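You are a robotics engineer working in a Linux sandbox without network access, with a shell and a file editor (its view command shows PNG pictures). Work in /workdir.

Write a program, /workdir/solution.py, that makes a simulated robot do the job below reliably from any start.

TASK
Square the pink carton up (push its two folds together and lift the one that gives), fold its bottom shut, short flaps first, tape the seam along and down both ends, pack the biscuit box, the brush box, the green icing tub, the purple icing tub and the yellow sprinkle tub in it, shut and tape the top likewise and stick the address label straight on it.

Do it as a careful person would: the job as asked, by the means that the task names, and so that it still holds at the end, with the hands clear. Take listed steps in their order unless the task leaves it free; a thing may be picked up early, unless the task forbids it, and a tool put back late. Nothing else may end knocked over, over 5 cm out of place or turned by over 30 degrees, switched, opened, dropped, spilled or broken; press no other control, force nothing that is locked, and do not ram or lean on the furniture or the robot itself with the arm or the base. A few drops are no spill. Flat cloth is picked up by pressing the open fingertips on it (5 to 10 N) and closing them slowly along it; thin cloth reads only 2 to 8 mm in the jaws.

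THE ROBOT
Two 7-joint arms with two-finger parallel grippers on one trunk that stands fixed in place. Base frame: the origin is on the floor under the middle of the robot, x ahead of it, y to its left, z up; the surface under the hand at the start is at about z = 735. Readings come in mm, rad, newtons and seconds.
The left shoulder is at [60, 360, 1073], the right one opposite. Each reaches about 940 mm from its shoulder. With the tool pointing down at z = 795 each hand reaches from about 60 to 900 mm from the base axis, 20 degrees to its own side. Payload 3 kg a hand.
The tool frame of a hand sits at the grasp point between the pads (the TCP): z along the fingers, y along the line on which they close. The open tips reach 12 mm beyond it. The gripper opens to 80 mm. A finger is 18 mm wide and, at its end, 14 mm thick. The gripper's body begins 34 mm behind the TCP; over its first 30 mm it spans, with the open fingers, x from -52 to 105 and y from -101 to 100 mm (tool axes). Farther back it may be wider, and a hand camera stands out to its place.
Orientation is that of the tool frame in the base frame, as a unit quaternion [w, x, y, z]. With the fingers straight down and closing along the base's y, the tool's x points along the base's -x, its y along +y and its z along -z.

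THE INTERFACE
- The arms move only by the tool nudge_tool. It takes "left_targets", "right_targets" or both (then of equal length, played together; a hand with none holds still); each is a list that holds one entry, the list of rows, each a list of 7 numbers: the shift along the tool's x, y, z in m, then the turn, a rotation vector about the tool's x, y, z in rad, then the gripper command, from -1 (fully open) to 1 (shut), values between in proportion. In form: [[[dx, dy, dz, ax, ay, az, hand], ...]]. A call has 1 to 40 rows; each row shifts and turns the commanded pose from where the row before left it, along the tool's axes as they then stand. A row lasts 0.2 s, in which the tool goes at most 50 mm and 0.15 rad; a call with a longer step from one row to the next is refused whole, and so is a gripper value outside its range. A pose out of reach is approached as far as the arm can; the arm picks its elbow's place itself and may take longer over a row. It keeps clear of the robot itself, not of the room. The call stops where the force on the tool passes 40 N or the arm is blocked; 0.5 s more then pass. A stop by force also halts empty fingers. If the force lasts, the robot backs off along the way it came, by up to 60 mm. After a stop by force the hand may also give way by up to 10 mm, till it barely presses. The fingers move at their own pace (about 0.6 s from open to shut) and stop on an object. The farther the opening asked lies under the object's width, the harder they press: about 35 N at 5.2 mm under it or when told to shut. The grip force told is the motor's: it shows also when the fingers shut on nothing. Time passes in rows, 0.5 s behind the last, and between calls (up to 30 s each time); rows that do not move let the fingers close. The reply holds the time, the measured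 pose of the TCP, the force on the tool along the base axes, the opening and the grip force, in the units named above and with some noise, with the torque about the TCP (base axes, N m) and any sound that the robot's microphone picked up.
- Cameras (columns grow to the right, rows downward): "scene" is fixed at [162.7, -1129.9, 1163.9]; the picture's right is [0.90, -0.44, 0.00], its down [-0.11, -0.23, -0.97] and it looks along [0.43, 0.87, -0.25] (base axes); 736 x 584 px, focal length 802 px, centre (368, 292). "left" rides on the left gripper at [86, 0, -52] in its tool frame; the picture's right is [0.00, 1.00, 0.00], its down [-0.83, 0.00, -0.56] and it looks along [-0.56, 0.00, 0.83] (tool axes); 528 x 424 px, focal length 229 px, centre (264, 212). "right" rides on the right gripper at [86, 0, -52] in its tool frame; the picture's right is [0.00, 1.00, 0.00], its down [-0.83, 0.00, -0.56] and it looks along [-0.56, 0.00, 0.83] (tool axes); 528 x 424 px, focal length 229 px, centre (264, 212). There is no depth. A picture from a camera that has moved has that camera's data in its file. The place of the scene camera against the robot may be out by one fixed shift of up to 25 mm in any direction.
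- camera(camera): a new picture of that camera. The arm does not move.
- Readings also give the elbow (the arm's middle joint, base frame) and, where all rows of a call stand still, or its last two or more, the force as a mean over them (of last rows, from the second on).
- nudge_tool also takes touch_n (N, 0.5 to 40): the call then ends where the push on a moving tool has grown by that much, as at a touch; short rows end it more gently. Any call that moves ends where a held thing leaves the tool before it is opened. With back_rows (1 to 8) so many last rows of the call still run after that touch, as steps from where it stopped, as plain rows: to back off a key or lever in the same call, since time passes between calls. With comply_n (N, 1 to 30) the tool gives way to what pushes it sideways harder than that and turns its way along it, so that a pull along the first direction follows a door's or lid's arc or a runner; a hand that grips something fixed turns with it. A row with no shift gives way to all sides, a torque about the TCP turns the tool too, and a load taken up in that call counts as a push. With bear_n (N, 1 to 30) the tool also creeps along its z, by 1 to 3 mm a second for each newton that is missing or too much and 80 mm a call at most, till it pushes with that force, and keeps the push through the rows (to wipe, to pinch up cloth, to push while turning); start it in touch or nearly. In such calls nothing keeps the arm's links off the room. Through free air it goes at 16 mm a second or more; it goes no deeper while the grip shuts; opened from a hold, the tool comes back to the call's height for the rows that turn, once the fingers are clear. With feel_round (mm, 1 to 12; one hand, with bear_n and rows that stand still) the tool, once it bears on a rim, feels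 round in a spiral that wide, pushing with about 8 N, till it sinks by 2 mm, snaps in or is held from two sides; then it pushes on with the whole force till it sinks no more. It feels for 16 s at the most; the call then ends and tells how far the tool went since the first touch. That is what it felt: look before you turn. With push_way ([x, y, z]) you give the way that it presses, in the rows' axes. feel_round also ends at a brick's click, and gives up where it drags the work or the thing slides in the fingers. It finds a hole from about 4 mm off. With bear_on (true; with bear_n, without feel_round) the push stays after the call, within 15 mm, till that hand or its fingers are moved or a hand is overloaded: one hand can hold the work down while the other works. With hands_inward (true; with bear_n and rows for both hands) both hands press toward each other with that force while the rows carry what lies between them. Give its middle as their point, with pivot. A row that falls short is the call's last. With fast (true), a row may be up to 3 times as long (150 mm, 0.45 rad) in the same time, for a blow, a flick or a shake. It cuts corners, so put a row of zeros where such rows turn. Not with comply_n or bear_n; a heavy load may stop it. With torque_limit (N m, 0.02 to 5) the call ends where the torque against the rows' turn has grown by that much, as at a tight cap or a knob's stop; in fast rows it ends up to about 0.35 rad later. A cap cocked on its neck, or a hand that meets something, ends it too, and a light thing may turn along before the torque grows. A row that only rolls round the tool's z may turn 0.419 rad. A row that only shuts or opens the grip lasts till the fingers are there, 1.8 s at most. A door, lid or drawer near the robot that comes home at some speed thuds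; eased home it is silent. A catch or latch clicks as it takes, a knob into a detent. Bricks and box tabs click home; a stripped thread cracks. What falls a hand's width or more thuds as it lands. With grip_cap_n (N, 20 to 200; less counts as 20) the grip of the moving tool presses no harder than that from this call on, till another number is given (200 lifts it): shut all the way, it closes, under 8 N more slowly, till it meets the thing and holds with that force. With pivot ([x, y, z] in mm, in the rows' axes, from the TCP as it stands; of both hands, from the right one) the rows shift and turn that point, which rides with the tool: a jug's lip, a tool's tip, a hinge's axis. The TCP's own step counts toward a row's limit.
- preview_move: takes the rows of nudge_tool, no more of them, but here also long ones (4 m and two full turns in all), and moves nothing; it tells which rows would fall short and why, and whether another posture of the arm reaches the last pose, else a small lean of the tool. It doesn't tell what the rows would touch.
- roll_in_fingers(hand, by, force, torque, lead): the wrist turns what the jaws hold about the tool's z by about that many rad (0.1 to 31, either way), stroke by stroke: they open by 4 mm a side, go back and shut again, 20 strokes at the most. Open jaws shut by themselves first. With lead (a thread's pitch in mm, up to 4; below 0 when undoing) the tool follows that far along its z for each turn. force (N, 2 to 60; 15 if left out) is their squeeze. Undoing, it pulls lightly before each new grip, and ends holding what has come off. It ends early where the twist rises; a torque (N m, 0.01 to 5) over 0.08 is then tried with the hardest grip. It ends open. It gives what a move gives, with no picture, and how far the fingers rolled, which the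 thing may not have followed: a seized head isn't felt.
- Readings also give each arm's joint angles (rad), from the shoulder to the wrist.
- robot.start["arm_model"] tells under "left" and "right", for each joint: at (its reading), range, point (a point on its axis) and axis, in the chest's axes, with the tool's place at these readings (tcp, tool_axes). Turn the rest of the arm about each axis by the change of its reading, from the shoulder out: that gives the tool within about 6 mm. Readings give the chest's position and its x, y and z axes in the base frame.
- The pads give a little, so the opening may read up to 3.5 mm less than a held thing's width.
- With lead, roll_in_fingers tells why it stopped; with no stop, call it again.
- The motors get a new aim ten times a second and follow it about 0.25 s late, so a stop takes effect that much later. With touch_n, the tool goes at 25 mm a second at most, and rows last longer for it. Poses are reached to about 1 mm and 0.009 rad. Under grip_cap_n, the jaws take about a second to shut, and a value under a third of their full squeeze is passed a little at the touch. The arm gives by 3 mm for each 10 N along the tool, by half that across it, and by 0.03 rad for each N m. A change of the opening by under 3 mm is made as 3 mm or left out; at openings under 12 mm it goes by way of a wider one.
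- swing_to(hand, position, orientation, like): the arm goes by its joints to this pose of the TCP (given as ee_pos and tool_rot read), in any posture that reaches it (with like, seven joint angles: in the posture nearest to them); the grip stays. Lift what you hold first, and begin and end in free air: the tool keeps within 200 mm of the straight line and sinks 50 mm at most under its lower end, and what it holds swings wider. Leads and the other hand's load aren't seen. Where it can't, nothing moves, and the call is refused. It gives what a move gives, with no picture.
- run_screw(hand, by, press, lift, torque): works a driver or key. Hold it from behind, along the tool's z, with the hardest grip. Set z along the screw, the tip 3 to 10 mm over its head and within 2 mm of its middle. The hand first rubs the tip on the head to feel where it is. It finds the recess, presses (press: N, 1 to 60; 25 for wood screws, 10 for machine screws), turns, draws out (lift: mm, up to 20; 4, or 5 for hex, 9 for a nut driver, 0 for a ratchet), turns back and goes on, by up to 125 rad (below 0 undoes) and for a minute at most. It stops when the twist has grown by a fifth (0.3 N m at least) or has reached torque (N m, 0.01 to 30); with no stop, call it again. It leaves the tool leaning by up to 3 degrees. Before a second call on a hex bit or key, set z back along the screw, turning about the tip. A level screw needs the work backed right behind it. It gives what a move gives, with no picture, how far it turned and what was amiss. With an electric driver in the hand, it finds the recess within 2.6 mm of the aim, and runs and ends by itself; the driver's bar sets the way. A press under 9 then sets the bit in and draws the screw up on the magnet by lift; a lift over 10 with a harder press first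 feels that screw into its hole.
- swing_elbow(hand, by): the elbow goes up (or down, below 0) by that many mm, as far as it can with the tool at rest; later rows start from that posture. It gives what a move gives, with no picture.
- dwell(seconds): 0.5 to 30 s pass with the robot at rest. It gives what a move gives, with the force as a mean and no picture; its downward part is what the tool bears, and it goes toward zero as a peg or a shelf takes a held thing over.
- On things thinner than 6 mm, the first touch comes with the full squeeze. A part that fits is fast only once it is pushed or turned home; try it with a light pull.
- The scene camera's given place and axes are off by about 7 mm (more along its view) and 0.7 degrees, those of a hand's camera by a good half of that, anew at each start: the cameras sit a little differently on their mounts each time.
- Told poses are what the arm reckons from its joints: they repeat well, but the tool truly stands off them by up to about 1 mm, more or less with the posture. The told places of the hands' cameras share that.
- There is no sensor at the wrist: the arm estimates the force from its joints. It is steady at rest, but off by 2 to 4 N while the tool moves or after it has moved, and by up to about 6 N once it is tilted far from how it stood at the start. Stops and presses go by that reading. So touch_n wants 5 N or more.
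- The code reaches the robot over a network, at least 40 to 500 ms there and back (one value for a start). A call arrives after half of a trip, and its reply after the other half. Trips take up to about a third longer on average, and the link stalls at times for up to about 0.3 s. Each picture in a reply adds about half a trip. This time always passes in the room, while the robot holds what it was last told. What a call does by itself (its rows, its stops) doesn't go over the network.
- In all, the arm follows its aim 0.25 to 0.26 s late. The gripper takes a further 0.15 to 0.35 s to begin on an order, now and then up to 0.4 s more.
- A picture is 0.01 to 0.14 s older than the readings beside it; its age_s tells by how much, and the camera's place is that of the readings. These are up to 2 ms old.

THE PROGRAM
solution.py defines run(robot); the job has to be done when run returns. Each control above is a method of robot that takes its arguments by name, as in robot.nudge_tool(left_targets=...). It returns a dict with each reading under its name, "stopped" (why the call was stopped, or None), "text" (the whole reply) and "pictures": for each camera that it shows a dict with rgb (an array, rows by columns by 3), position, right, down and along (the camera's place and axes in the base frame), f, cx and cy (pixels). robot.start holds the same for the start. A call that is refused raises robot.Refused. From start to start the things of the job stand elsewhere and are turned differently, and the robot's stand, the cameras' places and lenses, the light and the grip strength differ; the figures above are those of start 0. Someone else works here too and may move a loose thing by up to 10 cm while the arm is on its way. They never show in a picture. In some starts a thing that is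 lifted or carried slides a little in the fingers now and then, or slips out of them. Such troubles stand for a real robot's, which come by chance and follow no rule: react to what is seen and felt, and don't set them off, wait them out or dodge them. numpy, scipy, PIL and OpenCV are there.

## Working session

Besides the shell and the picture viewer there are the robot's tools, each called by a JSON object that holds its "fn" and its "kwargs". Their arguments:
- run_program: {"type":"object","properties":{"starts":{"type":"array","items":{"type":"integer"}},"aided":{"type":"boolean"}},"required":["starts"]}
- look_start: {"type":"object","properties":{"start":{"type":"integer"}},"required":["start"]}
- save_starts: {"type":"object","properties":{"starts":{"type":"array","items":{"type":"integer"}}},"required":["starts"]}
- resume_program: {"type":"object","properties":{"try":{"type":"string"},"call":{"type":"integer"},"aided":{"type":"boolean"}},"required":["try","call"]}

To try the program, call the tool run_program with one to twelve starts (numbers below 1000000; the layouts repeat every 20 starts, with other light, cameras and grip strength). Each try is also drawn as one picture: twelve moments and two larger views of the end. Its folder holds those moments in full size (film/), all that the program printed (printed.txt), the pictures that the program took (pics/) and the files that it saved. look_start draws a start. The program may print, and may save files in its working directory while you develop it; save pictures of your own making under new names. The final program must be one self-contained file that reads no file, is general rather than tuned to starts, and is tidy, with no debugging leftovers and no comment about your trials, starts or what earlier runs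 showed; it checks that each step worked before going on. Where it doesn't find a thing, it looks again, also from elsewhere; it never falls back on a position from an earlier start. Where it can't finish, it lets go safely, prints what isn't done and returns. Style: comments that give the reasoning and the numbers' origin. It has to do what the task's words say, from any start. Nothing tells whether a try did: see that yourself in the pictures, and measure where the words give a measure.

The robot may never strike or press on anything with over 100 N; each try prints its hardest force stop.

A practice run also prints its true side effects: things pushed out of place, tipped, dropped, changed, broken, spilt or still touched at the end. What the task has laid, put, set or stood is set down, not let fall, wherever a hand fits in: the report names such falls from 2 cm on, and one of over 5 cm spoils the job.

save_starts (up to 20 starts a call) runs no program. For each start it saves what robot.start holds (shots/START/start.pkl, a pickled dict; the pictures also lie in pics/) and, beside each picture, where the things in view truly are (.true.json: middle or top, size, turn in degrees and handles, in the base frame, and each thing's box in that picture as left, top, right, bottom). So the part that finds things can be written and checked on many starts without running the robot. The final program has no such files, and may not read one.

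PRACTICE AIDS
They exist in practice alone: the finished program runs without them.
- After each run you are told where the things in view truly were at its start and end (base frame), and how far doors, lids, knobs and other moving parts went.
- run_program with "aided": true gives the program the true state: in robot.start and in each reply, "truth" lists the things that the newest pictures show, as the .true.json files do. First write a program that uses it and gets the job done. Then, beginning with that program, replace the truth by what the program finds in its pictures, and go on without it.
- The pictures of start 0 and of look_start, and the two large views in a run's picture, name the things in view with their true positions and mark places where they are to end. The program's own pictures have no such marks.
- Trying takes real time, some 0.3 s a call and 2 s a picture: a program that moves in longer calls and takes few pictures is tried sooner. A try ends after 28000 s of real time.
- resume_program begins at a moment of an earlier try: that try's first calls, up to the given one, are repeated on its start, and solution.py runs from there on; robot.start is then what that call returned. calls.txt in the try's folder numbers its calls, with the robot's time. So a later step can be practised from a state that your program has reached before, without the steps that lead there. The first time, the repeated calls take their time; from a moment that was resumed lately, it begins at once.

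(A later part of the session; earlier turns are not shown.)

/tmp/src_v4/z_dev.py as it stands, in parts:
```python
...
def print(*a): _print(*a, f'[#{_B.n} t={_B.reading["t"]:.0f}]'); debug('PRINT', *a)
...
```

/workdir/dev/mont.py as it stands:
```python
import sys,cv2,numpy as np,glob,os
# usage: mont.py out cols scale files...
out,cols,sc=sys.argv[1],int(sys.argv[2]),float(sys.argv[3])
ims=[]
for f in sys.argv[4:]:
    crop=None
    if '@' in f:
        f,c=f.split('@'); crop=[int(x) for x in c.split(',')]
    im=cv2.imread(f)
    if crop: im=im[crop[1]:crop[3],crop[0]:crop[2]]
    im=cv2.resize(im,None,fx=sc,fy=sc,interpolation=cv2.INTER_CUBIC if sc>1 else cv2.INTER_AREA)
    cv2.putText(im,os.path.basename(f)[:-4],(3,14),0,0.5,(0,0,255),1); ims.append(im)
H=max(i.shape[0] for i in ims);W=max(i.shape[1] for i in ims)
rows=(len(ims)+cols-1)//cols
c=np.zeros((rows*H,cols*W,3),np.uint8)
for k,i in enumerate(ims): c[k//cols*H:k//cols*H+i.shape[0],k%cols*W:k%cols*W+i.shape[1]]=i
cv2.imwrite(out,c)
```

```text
While folding the top shut: stopped in row 7 (right hand): the force on the tool passed its limit at 45 N (the readings are from after the stop); the commanded pose is now the measured one.
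While folding the top shut: stopped in row 7 (right hand): the force on the tool passed its limit at 44 N (the readings are from after the stop); the commanded pose is now the measured one.
While folding the top shut: stopped in row 7 (right hand): the force on the tool passed its limit at 42 N (the readings are from after the stop); the commanded pose is now the measured one.
Not done: folding the top shut, taping the top, sticking the label on.

start 467: the program ran to its end; ended at 1164 s after 559 calls; force stops 0; side effects: none; picture: runs/103_start467/film.png
truly, at the start (base frame, mm): pink carton middle [511.0, -37.0, 737.0], turned -99.0 degrees; biscuit box middle [737.0, 85.0, 752.0], turned -171.0 degrees; pink carton inside top [467.0, -30.0, 813.0], turned -99.0 degrees; brush box middle [689.0, -72.0, 745.0], turned -107.0 degrees; green icing tub middle [684.0, -264.0, 753.0], turned -84.0 degrees; purple icing tub middle [487.0, 361.0, 753.0], turned 73.0 degrees; yellow sprinkle tub middle [449.0, 212.0, 753.0], turned 30.0 degrees; address label middle [636.0, 270.0, 810.0], turned -117.0 degrees; label feeder middle [659.0, 258.0, 772.0], turned -117.0 degrees; pink carton back top flap middle [575.0, -199.0, 746.0], turned to 0.0 degrees (shut 90.0, open 0.0); carton leaflet middle [851.0, -211.0, 868.0], turned -92.0 degrees; pink carton right top flap middle [566.0, -228.0, 739.0], turned to -0.0 degrees (shut 90.0, open 0.0); pink carton front top flap middle [599.0, -51.0, 737.0], turned to 0.0 degrees (shut 90.0, open 0.0); pink carton left top flap middle [600.0, -21.0, 743.0], turned to 0.0 degrees (shut 90.0, open 0.0); pink carton back wall middle [487.0, -185.0, 746.0], turned to 178.0 degrees (shut 90.0, open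 0.0); pink carton right wall middle [482.0, -215.0, 739.0], turned to 2.0 degrees (shut 90.0, open 0.0)
truly, at the end (base frame, mm): pink carton middle [569.0, -27.0, 787.0], turned -91.0 degrees; address label middle [529.0, -23.0, 840.0], turned 180.0 degrees; pink carton right top flap middle [490.0, -97.0, 832.0], turned to 93.1 degrees (shut 90.0, open 0.0); pink carton right wall middle [491.0, -135.0, 787.0], turned to 88.2 degrees (shut 90.0, open 0.0); red tape gun middle [537.0, -380.0, 764.0], turned 4.0 degrees; pink carton left top flap middle [494.0, 40.0, 831.0], turned to 94.3 degrees (shut 90.0, open 0.0); pink carton back top flap middle [453.0, -30.0, 838.0], turned to 90.0 degrees (shut 90.0, open 0.0); pink carton front top flap middle [531.0, -27.0, 838.0], turned to 90.4 degrees (shut 90.0, open 0.0); label feeder middle [659.0, 258.0, 772.0], turned -117.0 degrees; pink carton left wall middle [493.0, 78.0, 787.0], turned to 88.2 degrees (shut 90.0, open 0.0); pink carton back wall middle [415.0, -30.0, 787.0], turned to 91.8 degrees (shut 90.0, open 0.0)
truly, parts that move: pink carton back top flap turns from 90 (shut) to 0 (open) degrees: 0 at the start, -125.5 to 90.5 on the way, 90 at the end; pink carton right top flap turns from 90 (shut) to 0 (open) degrees: -0 at the start, -124.4 to 154.5 on the way, 93.1 at the end; pink carton front top flap turns from 90 (shut) to 0 (open) degrees: 0 at the start, -122.4 to 90.5 on the way, 90.4 at the end; pink carton left top flap turns from 90 (shut) to 0 (open) degrees: 0 at the start, -124.8 to 156.7 on the way, 94.3 at the end; pink carton back wall turns from 90 (shut) to 0 (open) degrees: 178 at the start, 45 to 178 on the way, 91.8 at the end; pink carton right wall turns from 90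 (shut) to 0 (open) degrees: 2 at the start, 2 to 135 on the way, 88.2 at the end; pink carton left wall turns from 90 (shut) to 0 (open) degrees: 2 at the start, 2 to 135 on the way, 88.2 at the end; pink carton right bottom flap turns from 90 (shut) to 0 (open) degrees: -0 at the start, -0 to 151.6 on the way, 89.7 at the end
The carton is packed, taped and labelled.

start 468: the program ran to its end; ended at 990 s after 564 calls; force stops 0; side effects: none; picture: runs/103_start468/film.png
truly, at the start (base frame, mm): pink carton middle [482.0, 47.0, 737.0], turned -64.0 degrees; biscuit box middle [813.0, 81.0, 752.0], turned 113.0 degrees; pink carton inside top [441.0, 27.0, 813.0], turned -64.0 degrees; brush box middle [711.0, 24.0, 745.0], turned -96.0 degrees; green icing tub middle [657.0, -261.0, 753.0], turned -125.0 degrees; purple icing tub middle [635.0, 215.0, 753.0], turned 71.0 degrees; yellow sprinkle tub middle [439.0, 226.0, 753.0], turned 100.0 degrees; address label middle [726.0, 233.0, 810.0], turned -98.0 degrees; carton leaflet middle [882.0, -215.0, 868.0], turned -94.0 degrees; pink carton right top flap middle [636.0, -79.0, 739.0], turned to -0.0 degrees (shut 90.0, open 0.0); pink carton right wall middle [560.0, -116.0, 739.0], turned to 2.0 degrees (shut 90.0, open 0.0); pink carton back top flap middle [627.0, -50.0, 746.0], turned to 0.0 degrees (shut 90.0, open 0.0); pink carton back wall middle [547.0, -89.0, 746.0], turned to 178.0 degrees (shut 90.0, open 0.0); red tape gun middle [562.0, -398.0, 764.0], turned 9.0 degrees; pink carton right bottom flap middle [483.0, -152.0, 739.0], turned to -0.0 degrees (shut 90.0, open 0.0); pink carton back bottom flap middle [466.0, -127.0, 746.0], turned to 0.0 degrees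 (shut 90.0, open 0.0)
truly, at the end (base frame, mm): pink carton middle [595.0, -36.0, 787.0], turned -95.0 degrees; address label middle [556.0, -28.0, 840.0], turned 175.0 degrees; pink carton right top flap middle [511.0, -101.0, 831.0], turned to 94.9 degrees (shut 90.0, open 0.0); pink carton right wall middle [509.0, -139.0, 787.0], turned to 87.6 degrees (shut 90.0, open 0.0); red tape gun middle [561.0, -401.0, 764.0], turned 9.0 degrees; pink carton back top flap middle [480.0, -33.0, 838.0], turned to 90.0 degrees (shut 90.0, open 0.0); pink carton left top flap middle [526.0, 36.0, 832.0], turned to 92.8 degrees (shut 90.0, open 0.0); pink carton front top flap middle [557.0, -33.0, 838.0], turned to 90.3 degrees (shut 90.0, open 0.0); pink carton left wall middle [527.0, 74.0, 787.0], turned to 87.6 degrees (shut 90.0, open 0.0); pink carton back wall middle [442.0, -29.0, 787.0], turned to 92.4 degrees (shut 90.0, open 0.0)
truly, parts that move: pink carton right top flap turns from 90 (shut) to 0 (open) degrees: -0 at the start, -125.3 to 157.6 on the way, 94.9 at the end; pink carton right wall turns from 90 (shut) to 0 (open) degrees: 2 at the start, 2 to 135 on the way, 87.6 at the end; pink carton back top flap turns from 90 (shut) to 0 (open) degrees: 0 at the start, -125.3 to 90.5 on the way, 90 at the end; pink carton back wall turns from 90 (shut) to 0 (open) degrees: 178 at the start, 45 to 178 on the way, 92.4 at the end; pink carton right bottom flap turns from 90 (shut) to 0 (open) degrees: -0 at the start, -0 to 151.6 on the way, 89.7 at the end; pink carton back bottom flap turns from 90 (shut) to 0 (open) degrees: 0 at the start, -99.7 to 90.3 on the way, 90 at the end; pink carton left top flap turns from 90 (shut) to 0 (open) degrees: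 0 at the start, -122.1 to 154.4 on the way, 92.8 at the end; pink carton left wall turns from 90 (shut) to 0 (open) degrees: 2 at the start, 2 to 135 on the way, 87.6 at the end
The carton is packed, taped and labelled.

start 469: the program ran to its end; ended at 1021 s after 589 calls; force stops 0; side effects: none; picture: runs/103_start469/film.png
truly, at the start (base frame, mm): pink carton middle [492.0, -9.0, 737.0], turned -101.0 degrees; biscuit box middle [481.0, 167.0, 752.0], turned 172.0 degrees; pink carton inside top [448.0, -1.0, 813.0], turned -101.0 degrees; brush box middle [648.0, -118.0, 745.0], turned -92.0 degrees; green icing tub middle [659.0, -236.0, 753.0], turned -72.0 degrees; purple icing tub middle [345.0, 348.0, 753.0], turned 124.0 degrees; yellow sprinkle tub middle [465.0, 302.0, 753.0], turned -63.0 degrees; address label middle [590.0, 284.0, 810.0], turned -53.0 degrees; label feeder middle [611.0, 299.0, 772.0], turned -53.0 degrees; pink carton back top flap middle [550.0, -174.0, 746.0], turned to 0.0 degrees (shut 90.0, open 0.0); pink carton front top flap middle [579.0, -26.0, 737.0], turned to 0.0 degrees (shut 90.0, open 0.0); pink carton left top flap middle [581.0, 4.0, 743.0], turned to 0.0 degrees (shut 90.0, open 0.0); pink carton right top flap middle [541.0, -202.0, 739.0], turned to -0.0 degrees (shut 90.0, open 0.0); pink carton back wall middle [463.0, -157.0, 746.0], turned to 178.0 degrees (shut 90.0, open 0.0); pink carton left wall middle [497.0, 20.0, 743.0], turned to 2.0 degrees (shut 90.0, open 0.0); pink carton right wall middle [457.0, -186.0, 739.0], turned to 2.0 degrees (shut 90.0, open 0.0)
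truly, at the end (base frame, mm): pink carton middle [514.0, -59.0, 787.0], turned -93.0 degrees; address label middle [473.0, -52.0, 840.0], turned 177.0 degrees; pink carton right top flap middle [432.0, -126.0, 829.0], turned to 97.3 degrees (shut 90.0, open 0.0); pink carton right wall middle [431.0, -164.0, 787.0], turned to 87.9 degrees (shut 90.0, open 0.0); pink carton front top flap middle [476.0, -57.0, 838.0], turned to 90.4 degrees (shut 90.0, open 0.0); red tape gun middle [488.0, -406.0, 764.0], turned 10.0 degrees; label feeder middle [611.0, 299.0, 772.0], turned -53.0 degrees; pink carton back top flap middle [399.0, -58.0, 838.0], turned to 90.2 degrees (shut 90.0, open 0.0); pink carton left top flap middle [442.0, 11.0, 833.0], turned to 92.4 degrees (shut 90.0, open 0.0); pink carton left wall middle [443.0, 49.0, 787.0], turned to 87.9 degrees (shut 90.0, open 0.0); pink carton back wall middle [360.0, -56.0, 787.0], turned to 92.1 degrees (shut 90.0, open 0.0)
truly, parts that move: pink carton back top flap turns from 90 (shut) to 0 (open) degrees: 0 at the start, -127.3 to 90.5 on the way, 90.2 at the end; pink carton front top flap turns from 90 (shut) to 0 (open) degrees: 0 at the start, -132.2 to 90.4 on the way, 90.4 at the end; pink carton left top flap turns from 90 (shut) to 0 (open) degrees: 0 at the start, -125.3 to 153.7 on the way, 92.4 at the end; pink carton right top flap turns from 90 (shut) to 0 (open) degrees: -0 at the start, -124 to 161.5 on the way, 97.3 at the end; pink carton back wall turns from 90 (shut) to 0 (open) degrees: 178 at the start, 45 to 178 on the way, 92.1 at the end; pink carton left wall turns from 90 (shut) to 0 (open) degrees: 2 at the start, 2 to 135 on the way, 87.9 at the end; pink carton right wall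 turns from 90 (shut) to 0 (open) degrees: 2 at the start, 2 to 135 on the way, 87.9 at the end; pink carton right bottom flap turns from 90 (shut) to 0 (open) degrees: -0 at the start, -0 to 154.6 on the way, 89.7 at the end
The carton is packed, taped and labelled.

start 470: the program ran to its end; ended at 1149 s after 644 calls; force stops 0; side effects: none; picture: runs/103_start470/film.png
truly, at the start (base frame, mm): pink carton middle [496.0, 6.0, 737.0], turned -77.0 degrees; biscuit box middle [721.0, 78.0, 752.0], turned 157.0 degrees; pink carton inside top [452.0, -4.0, 813.0], turned -77.0 degrees; brush box middle [739.0, -79.0, 745.0], turned -86.0 degrees; green icing tub middle [715.0, -246.0, 753.0], turned -58.0 degrees; purple icing tub middle [461.0, 201.0, 753.0], turned -175.0 degrees; yellow sprinkle tub middle [556.0, 318.0, 753.0], turned 103.0 degrees; address label middle [662.0, 272.0, 810.0], turned -82.0 degrees; label feeder middle [688.0, 276.0, 772.0], turned -82.0 degrees; pink carton back wall middle [530.0, -140.0, 746.0], turned to 178.0 degrees (shut 90.0, open 0.0); pink carton right wall middle [537.0, -169.0, 739.0], turned to 2.0 degrees (shut 90.0, open 0.0); pink carton back bottom flap middle [444.0, -160.0, 746.0], turned to 0.0 degrees (shut 90.0, open 0.0); pink carton right bottom flap middle [455.0, -188.0, 739.0], turned to -0.0 degrees (shut 90.0, open 0.0); pink carton back top flap middle [617.0, -119.0, 746.0], turned to 0.0 degrees (shut 90.0, open 0.0); pink carton right top flap middle [620.0, -149.0, 739.0], turned to -0.0 degrees (shut 90.0, open 0.0); pink carton left top flap middle [571.0, 55.0, 743.0], turned to 0.0 degrees (shut 90.0, open 0.0)
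truly, at the end (base frame, mm): pink carton middle [587.0, -36.0, 787.0], turned -93.0 degrees; address label middle [542.0, -30.0, 840.0], turned 177.0 degrees; pink carton right top flap middle [505.0, -103.0, 830.0], turned to 95.6 degrees (shut 90.0, open 0.0); pink carton right wall middle [504.0, -141.0, 787.0], turned to 88.4 degrees (shut 90.0, open 0.0); pink carton back top flap middle [471.0, -34.0, 838.0], turned to 90.1 degrees (shut 90.0, open 0.0); red tape gun middle [593.0, -373.0, 764.0], turned 6.0 degrees; pink carton left top flap middle [515.0, 34.0, 833.0], turned to 92.1 degrees (shut 90.0, open 0.0); pink carton front top flap middle [549.0, -34.0, 838.0], turned to 90.4 degrees (shut 90.0, open 0.0); pink carton left wall middle [516.0, 73.0, 787.0], turned to 88.4 degrees (shut 90.0, open 0.0); label feeder middle [688.0, 276.0, 772.0], turned -82.0 degrees; pink carton back wall middle [433.0, -32.0, 787.0], turned to 91.6 degrees (shut 90.0, open 0.0)
truly, parts that move: pink carton back wall turns from 90 (shut) to 0 (open) degrees: 178 at the start, 45 to 178 on the way, 91.6 at the end; pink carton right wall turns from 90 (shut) to 0 (open) degrees: 2 at the start, 2 to 135 on the way, 88.4 at the end; pink carton back bottom flap turns from 90 (shut) to 0 (open) degrees: 0 at the start, -98.9 to 90.4 on the way, 90.1 at the end; pink carton right bottom flap turns from 90 (shut) to 0 (open) degrees: -0 at the start, -0 to 153.5 on the way, 89.7 at the end; pink carton back top flap turns from 90 (shut) to 0 (open) degrees: 0 at the start, -125.3 to 90.5 on the way, 90.1 at the end; pink carton right top flap turns from 90 (shut) to 0 (open) degrees: -0 at the start, -123.4 to 158.9 on the way, 95.6 at the end; pink carton left top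 flap turns from 90 (shut) to 0 (open) degrees: 0 at the start, -124.2 to 152.8 on the way, 92.1 at the end; pink carton front bottom flap turns from 90 (shut) to 0 (open) degrees: 0 at the start, -100.9 to 90.4 on the way, 90.2 at the end
While packing the green icing tub: the green icing tub has slipped out of the hand.
While packing the biscuit box: the biscuit box has slipped out of the hand.
While packing the brush box: the hand meets something above the brush box.
The carton is packed, taped and labelled.

start 471: the program ran to its end; ended at 1067 s after 599 calls; force stops 0; side effects: none; picture: runs/103_start471/film.png
truly, at the start (base frame, mm): biscuit box middle [847.0, 70.0, 752.0], turned -22.0 degrees; pink carton inside top [600.0, 26.0, 813.0], turned -98.0 degrees; brush box middle [799.0, -85.0, 745.0], turned -105.0 degrees; green icing tub middle [801.0, -210.0, 753.0], turned -62.0 degrees; purple icing tub middle [530.0, 242.0, 753.0], turned 12.0 degrees; yellow sprinkle tub middle [503.0, 333.0, 753.0], turned 116.0 degrees; address label middle [695.0, 291.0, 810.0], turned -97.0 degrees; pink carton back wall middle [622.0, -129.0, 746.0], turned to 178.0 degrees (shut 90.0, open 0.0); pink carton right wall middle [618.0, -159.0, 739.0], turned to 2.0 degrees (shut 90.0, open 0.0); pink carton back bottom flap middle [534.0, -116.0, 746.0], turned to 0.0 degrees (shut 90.0, open 0.0); pink carton right bottom flap middle [534.0, -146.0, 739.0], turned to -0.0 degrees (shut 90.0, open 0.0); pink carton back top flap middle [710.0, -142.0, 746.0], turned to 0.0 degrees (shut 90.0, open 0.0); pink carton left bottom flap middle [565.0, 62.0, 743.0], turned to 0.0 degrees (shut 90.0, open 0.0); label feeder middle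 [721.0, 287.0, 772.0], turned -97.0 degrees; pink carton front bottom flap middle [556.0, 33.0, 737.0], turned to 0.0 degrees (shut 90.0, open 0.0); red tape gun middle [638.0, -387.0, 764.0], turned 6.0 degrees
truly, at the end (base frame, mm): pink carton middle [662.0, -31.0, 787.0], turned -93.0 degrees; address label middle [620.0, -24.0, 840.0], turned 176.0 degrees; pink carton right top flap middle [581.0, -98.0, 832.0], turned to 92.8 degrees (shut 90.0, open 0.0); pink carton right wall middle [580.0, -136.0, 787.0], turned to 88.1 degrees (shut 90.0, open 0.0); pink carton back top flap middle [547.0, -30.0, 838.0], turned to 90.1 degrees (shut 90.0, open 0.0); pink carton left top flap middle [590.0, 40.0, 831.0], turned to 95.4 degrees (shut 90.0, open 0.0); red tape gun middle [636.0, -390.0, 764.0], turned 7.0 degrees; pink carton front top flap middle [624.0, -29.0, 838.0], turned to 90.4 degrees (shut 90.0, open 0.0); pink carton left wall middle [591.0, 78.0, 787.0], turned to 88.1 degrees (shut 90.0, open 0.0); label feeder middle [721.0, 287.0, 772.0], turned -97.0 degrees; pink carton back wall middle [509.0, -28.0, 787.0], turned to 91.9 degrees (shut 90.0, open 0.0)
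truly, parts that move: pink carton back wall turns from 90 (shut) to 0 (open) degrees: 178 at the start, 45 to 178 on the way, 91.9 at the end; pink carton right wall turns from 90 (shut) to 0 (open) degrees: 2 at the start, 2 to 135 on the way, 88.1 at the end; pink carton back bottom flap turns from 90 (shut) to 0 (open) degrees: 0 at the start, -100.3 to 90.4 on the way, 90 at the end; pink carton right bottom flap turns from 90 (shut) to 0 (open) degrees: -0 at the start, -0 to 151.9 on the way, 89.7 at the end; pink carton back top flap turns from 90 (shut) to 0 (open) degrees: 0 at the start, -124.3 to 90.4 on the way, 90.1 at the end; pink carton left bottom flap turns from 90 (shut) to 0 (open) degrees: 0 at the start, 0 to 151.6 on the way, 89.7 at the end; pink carton front bottom flap turns from 90 (shut) to 0 (open) degrees: 0 at the start, -101.5 to 90.4 on the way, 90 at the end; pink carton left wall turns from 90 (shut) to 0 (open) degrees: 2 at the start, 2 to 135 on the way, 88.1 at the end
The carton is packed, taped and labelled.

start 472: the program ran to its end; ended at 1069 s after 599 calls; force stops 0; side effects: none; picture: runs/103_start472/film.png
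truly, at the start (base frame, mm): pink carton middle [548.0, 71.0, 737.0], turned -80.0 degrees; biscuit box middle [745.0, 45.0, 752.0], turned -90.0 degrees; pink carton inside top [504.0, 63.0, 813.0], turned -80.0 degrees; brush box middle [736.0, -158.0, 745.0], turned -98.0 degrees; green icing tub middle [635.0, -241.0, 753.0], turned -98.0 degrees; purple icing tub middle [546.0, 243.0, 753.0], turned 167.0 degrees; yellow sprinkle tub middle [845.0, 29.0, 753.0], turned 88.0 degrees; address label middle [770.0, 216.0, 810.0], turned -86.0 degrees; pink carton right bottom flap middle [494.0, -121.0, 739.0], turned to -0.0 degrees (shut 90.0, open 0.0); pink carton back bottom flap middle [486.0, -92.0, 746.0], turned to 0.0 degrees (shut 90.0, open 0.0); pink carton right wall middle [578.0, -107.0, 739.0], turned to 2.0 degrees (shut 90.0, open 0.0); pink carton back wall middle [573.0, -77.0, 746.0], turned to 178.0 degrees (shut 90.0, open 0.0); red tape gun middle [578.0, -401.0, 764.0], turned 10.0 degrees; pink carton right top flap middle [662.0, -93.0, 739.0], turned to -0.0 degrees (shut 90.0, open 0.0); pink carton back top flap middle [661.0, -62.0, 746.0], turned to 0.0 degrees (shut 90.0, open 0.0); label feeder middle [796.0, 218.0, 772.0], turned -86.0 degrees
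truly, at the end (base frame, mm): pink carton middle [593.0, -28.0, 787.0], turned -93.0 degrees; address label middle [552.0, -26.0, 840.0], turned 177.0 degrees; pink carton right top flap middle [512.0, -95.0, 832.0], turned to 93.6 degrees (shut 90.0, open 0.0); pink carton right wall middle [511.0, -133.0, 787.0], turned to 88.1 degrees (shut 90.0, open 0.0); pink carton left top flap middle [520.0, 42.0, 831.0], turned to 94.1 degrees (shut 90.0, open 0.0); pink carton back top flap middle [477.0, -27.0, 838.0], turned to 90.1 degrees (shut 90.0, open 0.0); red tape gun middle [579.0, -402.0, 764.0], turned 10.0 degrees; pink carton front top flap middle [554.0, -26.0, 838.0], turned to 90.4 degrees (shut 90.0, open 0.0); pink carton left wall middle [520.0, 80.0, 787.0], turned to 88.1 degrees (shut 90.0, open 0.0); pink carton back wall middle [439.0, -25.0, 787.0], turned to 91.9 degrees (shut 90.0, open 0.0)
truly, parts that move: pink carton right bottom flap turns from 90 (shut) to 0 (open) degrees: -0 at the start, -0 to 152.2 on the way, 89.7 at the end; pink carton back bottom flap turns from 90 (shut) to 0 (open) degrees: 0 at the start, -100 to 90.4 on the way, 90.1 at the end; pink carton right wall turns from 90 (shut) to 0 (open) degrees: 2 at the start, 2 to 135 on the way, 88.1 at the end; pink carton back wall turns from 90 (shut) to 0 (open) degrees: 178 at the start, 45 to 178 on the way, 91.9 at the end; pink carton right top flap turns from 90 (shut) to 0 (open) degrees: -0 at the start, -123.5 to 155.7 on the way, 93.6 at the end; pink carton back top flap turns from 90 (shut) to 0 (open) degrees: 0 at the start, -124.6 to 90.5 on the way, 90.1 at the end; pink carton front bottom flap turns from 90 (shut) to 0 (open) degrees: 0 at the start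, -100.5 to 90.4 on the way, 90 at the end; pink carton left wall turns from 90 (shut) to 0 (open) degrees: 2 at the start, 2 to 135 on the way, 88.1 at the end
The carton is packed, taped and labelled.
```

```bash
cd /workdir; cmp solution.py dev/final_v5.py && echo same; cat src/g_carry.py | sed -n 1,100p; python3 dev/mont.py /tmp/m.png 4 0.62 $(ls runs/103_start466/pics/*.png | tail -12)
```

```text
same


# ---------------------------------------------------------------- moving the carton

def footprint(box):
    return outline([box.foot(15) + END * i * box.s + 78 * j * box.f for i, j in ((1, 1), (1, -1), (-1, -1), (-1, 1))])


def best_place(b, upright, nearest, hands_for, room_at):
    """Square to the robot and near where both arms work best, with 15 mm of room round carton and hands if that can be."""
    def merit(box):
        room = min(gap_to_blocks(footprint(box), b.clutter()) - 10, gap_to_blocks(hand_balls(hands_for(box), 80), b.clutter()))
        return min(room, room_at(box), 15) - np.hypot(box.rim[0] - 510, 1.5 * (box.rim[1] + 45 + 10 * upright)) / 15

    boxes = [Box(x, y, 90, upright, 0, [90] * 4) for x in range(nearest, 640, 10) for y in range(-95, 6, 10) if x > b.edge + 80]
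    return Box(*max(boxes, key=merit).numbers()[:3], upright)


def work_place(b, upright):
    """Where the carton is shut and taped. The arms need it at least 440 mm ahead for that."""
    peeling = hand_balls(peel_way(b.places['label'])[1:3], 50)

    def hands_for(box):
        if upright:
            return clasp(box.rim - 14 * Z, 90, 0, 14)
        return clasp(box.foot(146) + 37 * box.f, 90, 30, 14) + clasp(box.top - 75 * Z, 90, 180, 14)

    def room_at(box):
        return min(gap_to_blocks(taping_balls(box), b.blocks['label']), gap_to_blocks(peeling, box.blocks()) if upright else 15)

    return best_place(b, upright, 440, hands_for, room_at)


def clasp(middle, yaw, roll, gap, pitch=7):
    """Both hands with their fingertips flat on the end walls, `gap` off them; at roll 0 the cameras are up.

    Only the tips' flat ends have grip on card, so the hands slope by no more than 7 degrees while they hold.
    """
    s, pitch = vec(cosd(yaw), sind(yaw), 0), pitch * cosd(roll)
    poses = []
    for out in (s, -s):
        up = rot(s, roll) @ Z
        R = frame(-out * cosd(pitch) - up * sind(pitch), up)
        poses.append((middle + out * (END + gap + 9 * sind(abs(pitch))) - R[:, 2] * TIP, R))
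    return poses


def roll_ways(start, end, height=965):
    """Clasps the carton, lifts it, rolls it and sets it down; start and end are (middle, yaw, roll) of the clasp."""
    def at(place, rise, gap, pitch=7):
        return clasp(place[0] + rise * Z, *place[1:], gap, pitch)

    # 5 mm of overlap a side presses with some 15 N; at 965 mm the corners swing clear of the goods.
    rolling = [[a + (b - a) * k for a, b in zip(start, end)] for k in np.linspace(0, 1, 11)]
    stages = {'near': [at(start, 190, 50, 25), at(start, 0, 14)], 'press': [at(start, 0, -5), at(start, 15, -5)],
              'roll': [at(place, height - place[0][2], -5) for place in rolling] + [at(end, 12, -5)],
              'set': [at(end, 0, -5), at(end, 0, 14)], 'away': [at(end, 210, 50, 25)]}
    return {name: paired(moments) for name, moments in stages.items()}


def roll_carton(b, choices_for, goal, opening):
    """Takes the carton to the goal by the best of the ways that `choices_for` makes for it as it is seen."""
    def merit(stages):
        room = min(gap_to_blocks(hand_balls(way, opening), b.clutter()) for way in joined(stages).values())
        return min(b.score(joined(stages)), 0.15) + min(room, 15) / 100

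    choices = choices_for(b.box or b.tube)
    best = max(range(len(choices)), key=lambda k: merit(choices[k]))
    b.ready(joined(choices[best]), opening)
    stages = choices_for(see_carton(b))[best]
    b.go(stages['near'], step=30, turn=0.12)
    b.go(stages['press'], step=5)
    try:
        b.go(stages['roll'], step=25, turn=0.12)
    except Trouble:                                        # it is not left in the air: back the way it came
        ways = joined(stages)
        reached = min(range(2, 16), key=lambda k: steps_between(b.aim['left'], ways['left'][k], 1, 0.005))
        b.go({hand: way[max(reached - 1, 2):0:-1] for hand, way in ways.items()}, step=10, turn=0.08)
        raise
    b.box = goal
    b.go(stages['set'], step=4)
    b.go(stages['away'], step=35, turn=0.12)
    see_carton(b)


def upend(b):
    """Stands the squared tube bottom up.

    The clasp is high and 20 mm toward the bottom flaps, which keeps the hands above the goods at both ends.
    """
    def choice(tube, up, roll):
        start = tube.fold + (LENGTH / 2 + (up - CARD) * cosd(tube.theta)) * tube.u - 20 * tube.v + up * Z
        end = goal.foot(FLAP + WALL / 2 + 21) + (up - CARD - WIDTH / 2) * goal.f
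        return roll_ways((start, tube.yaw + 180, roll), (end, goal.yaw, roll + 90))

    def choices_for(tube):
        return [choice(tube, up, roll) for up in (115, 127) for roll in (-90, -60, -45, -30, -135, -180)]

    if not b.box:
        goal = work_place(b, False)
```

View /tmp/m.png

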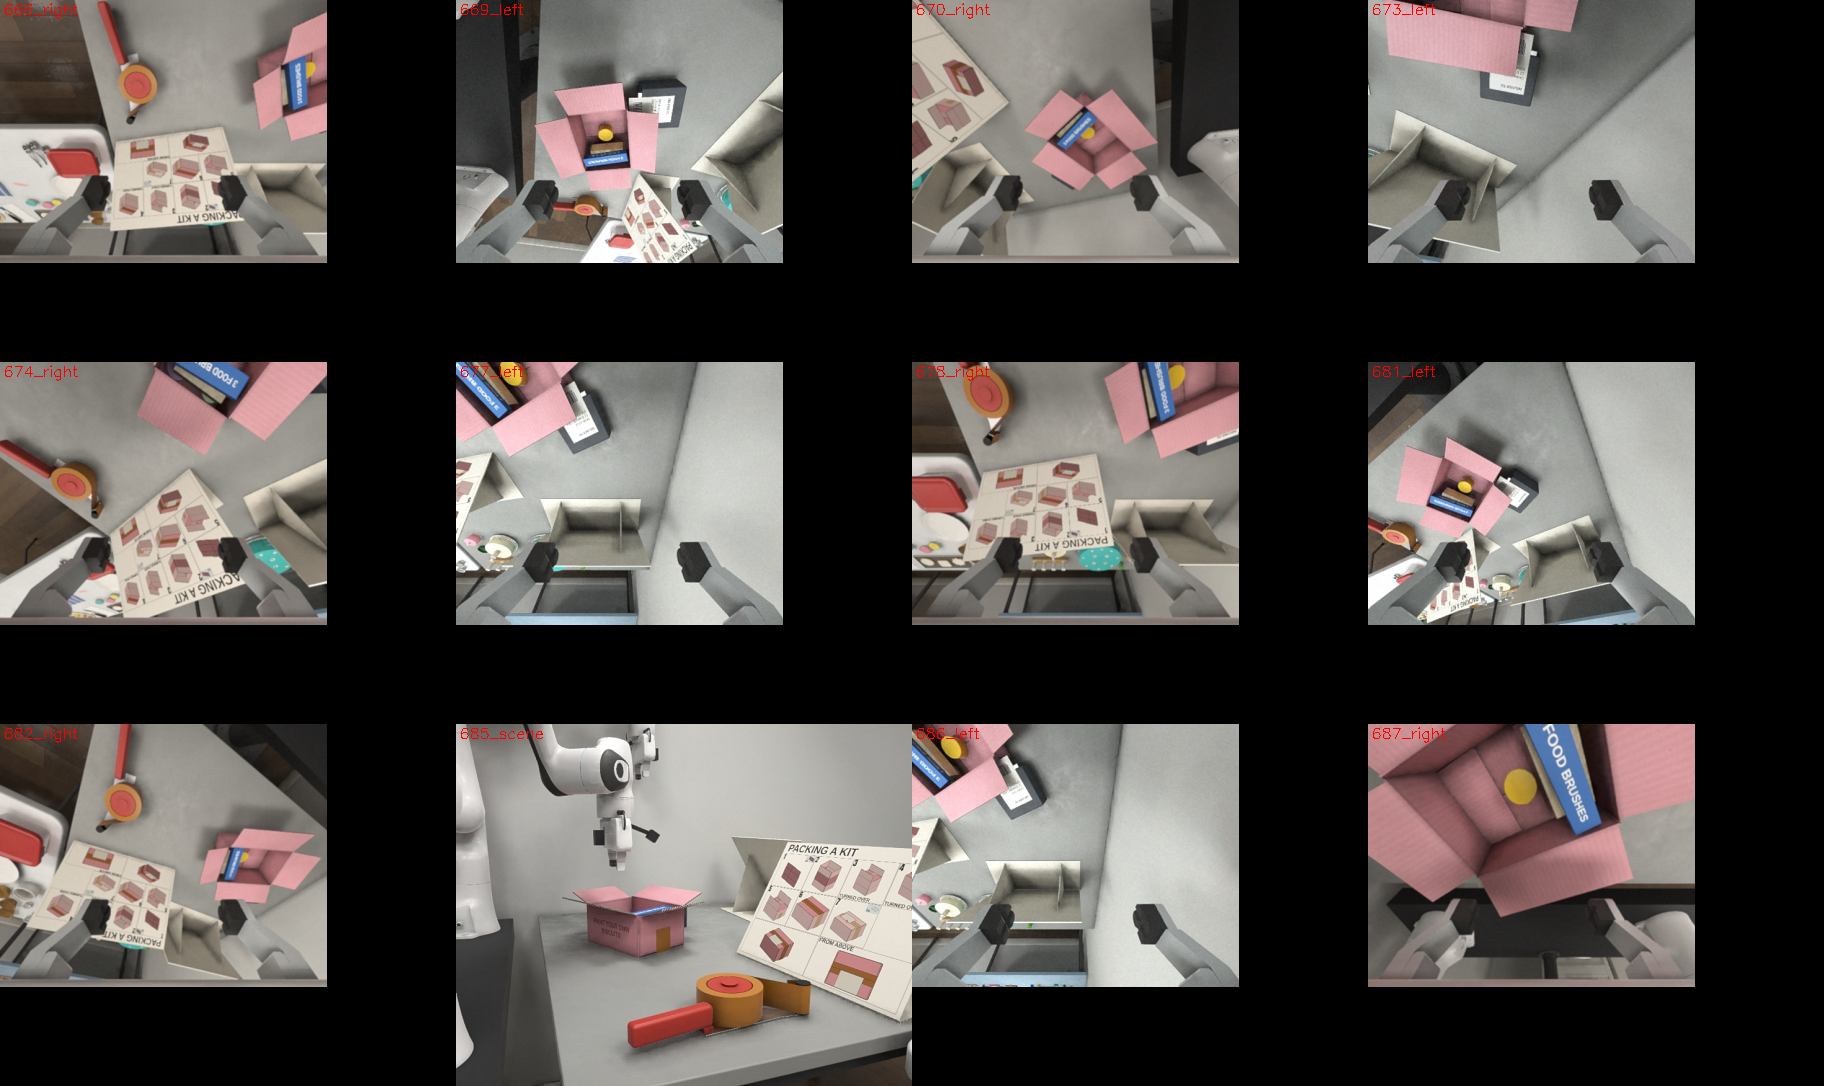

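```bash
cd /workdir; cmp solution.py dev/final_v5.py && echo same; wc -l solution.py; ls runs | grep '^103_'; ls runs/103_start472
```

```text
same
2368 solution.py
103_start459
103_start462
103_start463
103_start464
103_start465
103_start466
103_start467
103_start468
103_start469
103_start470
103_start471
103_start472
calls.txt
film
film.png
pics
printed.txt
solution.py
```

```bash
cd /workdir; ls runs/103_start472/film; python3 - <<'E'
from PIL import Image
im=Image.open('runs/103_start472/film.png'); print(im.size)
E
for s in 459 462 463 464 465 466 467 468 469 470 471 472; do echo == $s; tail -n 4 runs/103_start$s/printed.txt; done
```

```text
00_0s.png
01_85s.png
02_195s.png
03_394s.png
04_489s.png
05_619s.png
06_705s.png
07_795s.png
08_839s.png
09_917s.png
10_983s.png
11_1069s.png
(1280, 1000)
== 459
While packing the yellow sprinkle tub: the yellow sprinkle tub is not between the fingers.
While packing the biscuit box: the biscuit box has slipped out of the hand.
The carton is packed, taped and labelled.
== 462
While taping the bottom: the tape gun is not seen.
While taping the bottom: the tape gun is not seen.
While taping the bottom: the tape gun is not seen.
Not done: taping the bottom, turning the carton over, opening its top out, packing the green icing tub, packing the purple icing tub, packing the yellow sprinkle tub, packing the biscuit box, packing the brush box, folding the top shut, taping the top, sticking the label on.
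== 463
The carton is packed, taped and labelled.
== 464
The carton is packed, taped and labelled.
== 465
While taping the bottom: the fingers meet something beside the handle.
While packing the brush box: the hand meets something above the brush box.
While packing the brush box: the hand meets something above the brush box.
The carton is packed, taped and labelled.
== 466
While folding the top shut: stopped in row 7 (right hand): the force on the tool passed its limit at 45 N (the readings are from after the stop); the commanded pose is now the measured one.
While folding the top shut: stopped in row 7 (right hand): the force on the tool passed its limit at 44 N (the readings are from after the stop); the commanded pose is now the measured one.
While folding the top shut: stopped in row 7 (right hand): the force on the tool passed its limit at 42 N (the readings are from after the stop); the commanded pose is now the measured one.
Not done: folding the top shut, taping the top, sticking the label on.
== 467
The carton is packed, taped and labelled.
== 468
The carton is packed, taped and labelled.
== 469
The carton is packed, taped and labelled.
== 470
While packing the green icing tub: the green icing tub has slipped out of the hand.
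While packing the biscuit box: the biscuit box has slipped out of the hand.
While packing the brush box: the hand meets something above the brush box.
The carton is packed, taped and labelled.
== 471
The carton is packed, taped and labelled.
== 472
The carton is packed, taped and labelled.
```

View /workdir/runs/103_start472/film.png

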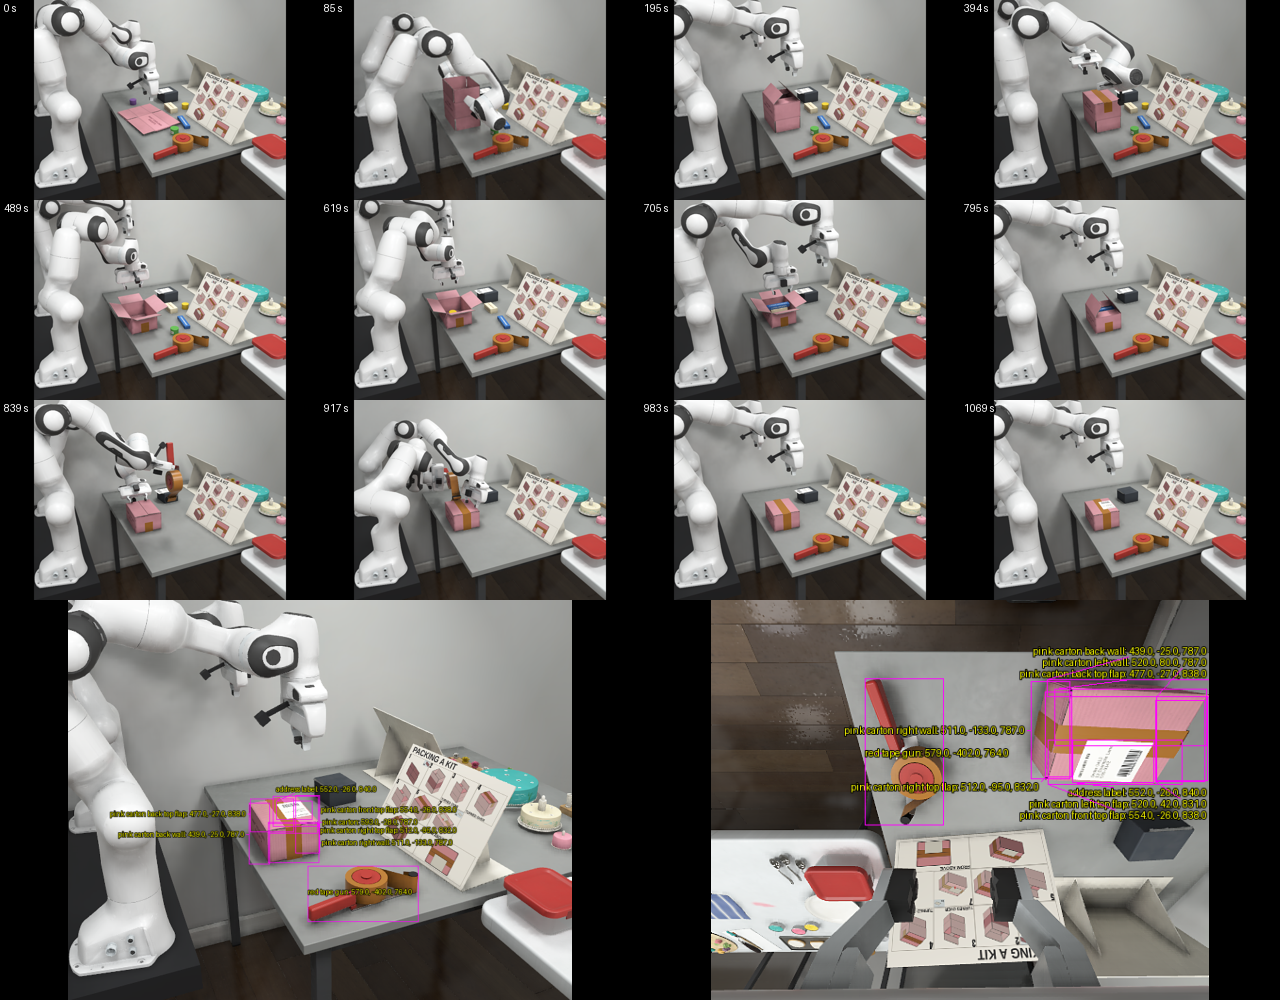

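```bash
cd /workdir; python3 - <<'E'
from PIL import Image, ImageDraw
import glob
S=[459,462,463,464,465,466,467,468,469,470,471,472]
W=Image.new('RGB',(4*480,3*380))
W2=Image.new('RGB',(4*480,3*380))
for i,s in enumerate(S):
    f=sorted(glob.glob(f'runs/103_start{s}/film/*.png'))[-1]
    im=Image.open(f).convert('RGB')
    w,h=im.size
    c=im.crop((int(w*.2),int(h*.3),int(w*.8),int(h*.9))).resize((480,380),Image.LANCZOS)
    ImageDraw.Draw(c).text((4,4),str(s),fill=(255,0,0))
    W.paste(c,((i%4)*480,(i//4)*380))
    im=Image.open(f'runs/103_start{s}/film.png').convert('RGB').crop((710,600,1210,1000)).resize((480,380),Image.LANCZOS)
    ImageDraw.Draw(im).text((4,4),str(s),fill=(255,0,0))
    W2.paste(im,((i%4)*480,(i//4)*380))
W.save('dev/ends103_scene.png'); W2.save('dev/ends103_hand.png')
E
```

```text
(no output)
```

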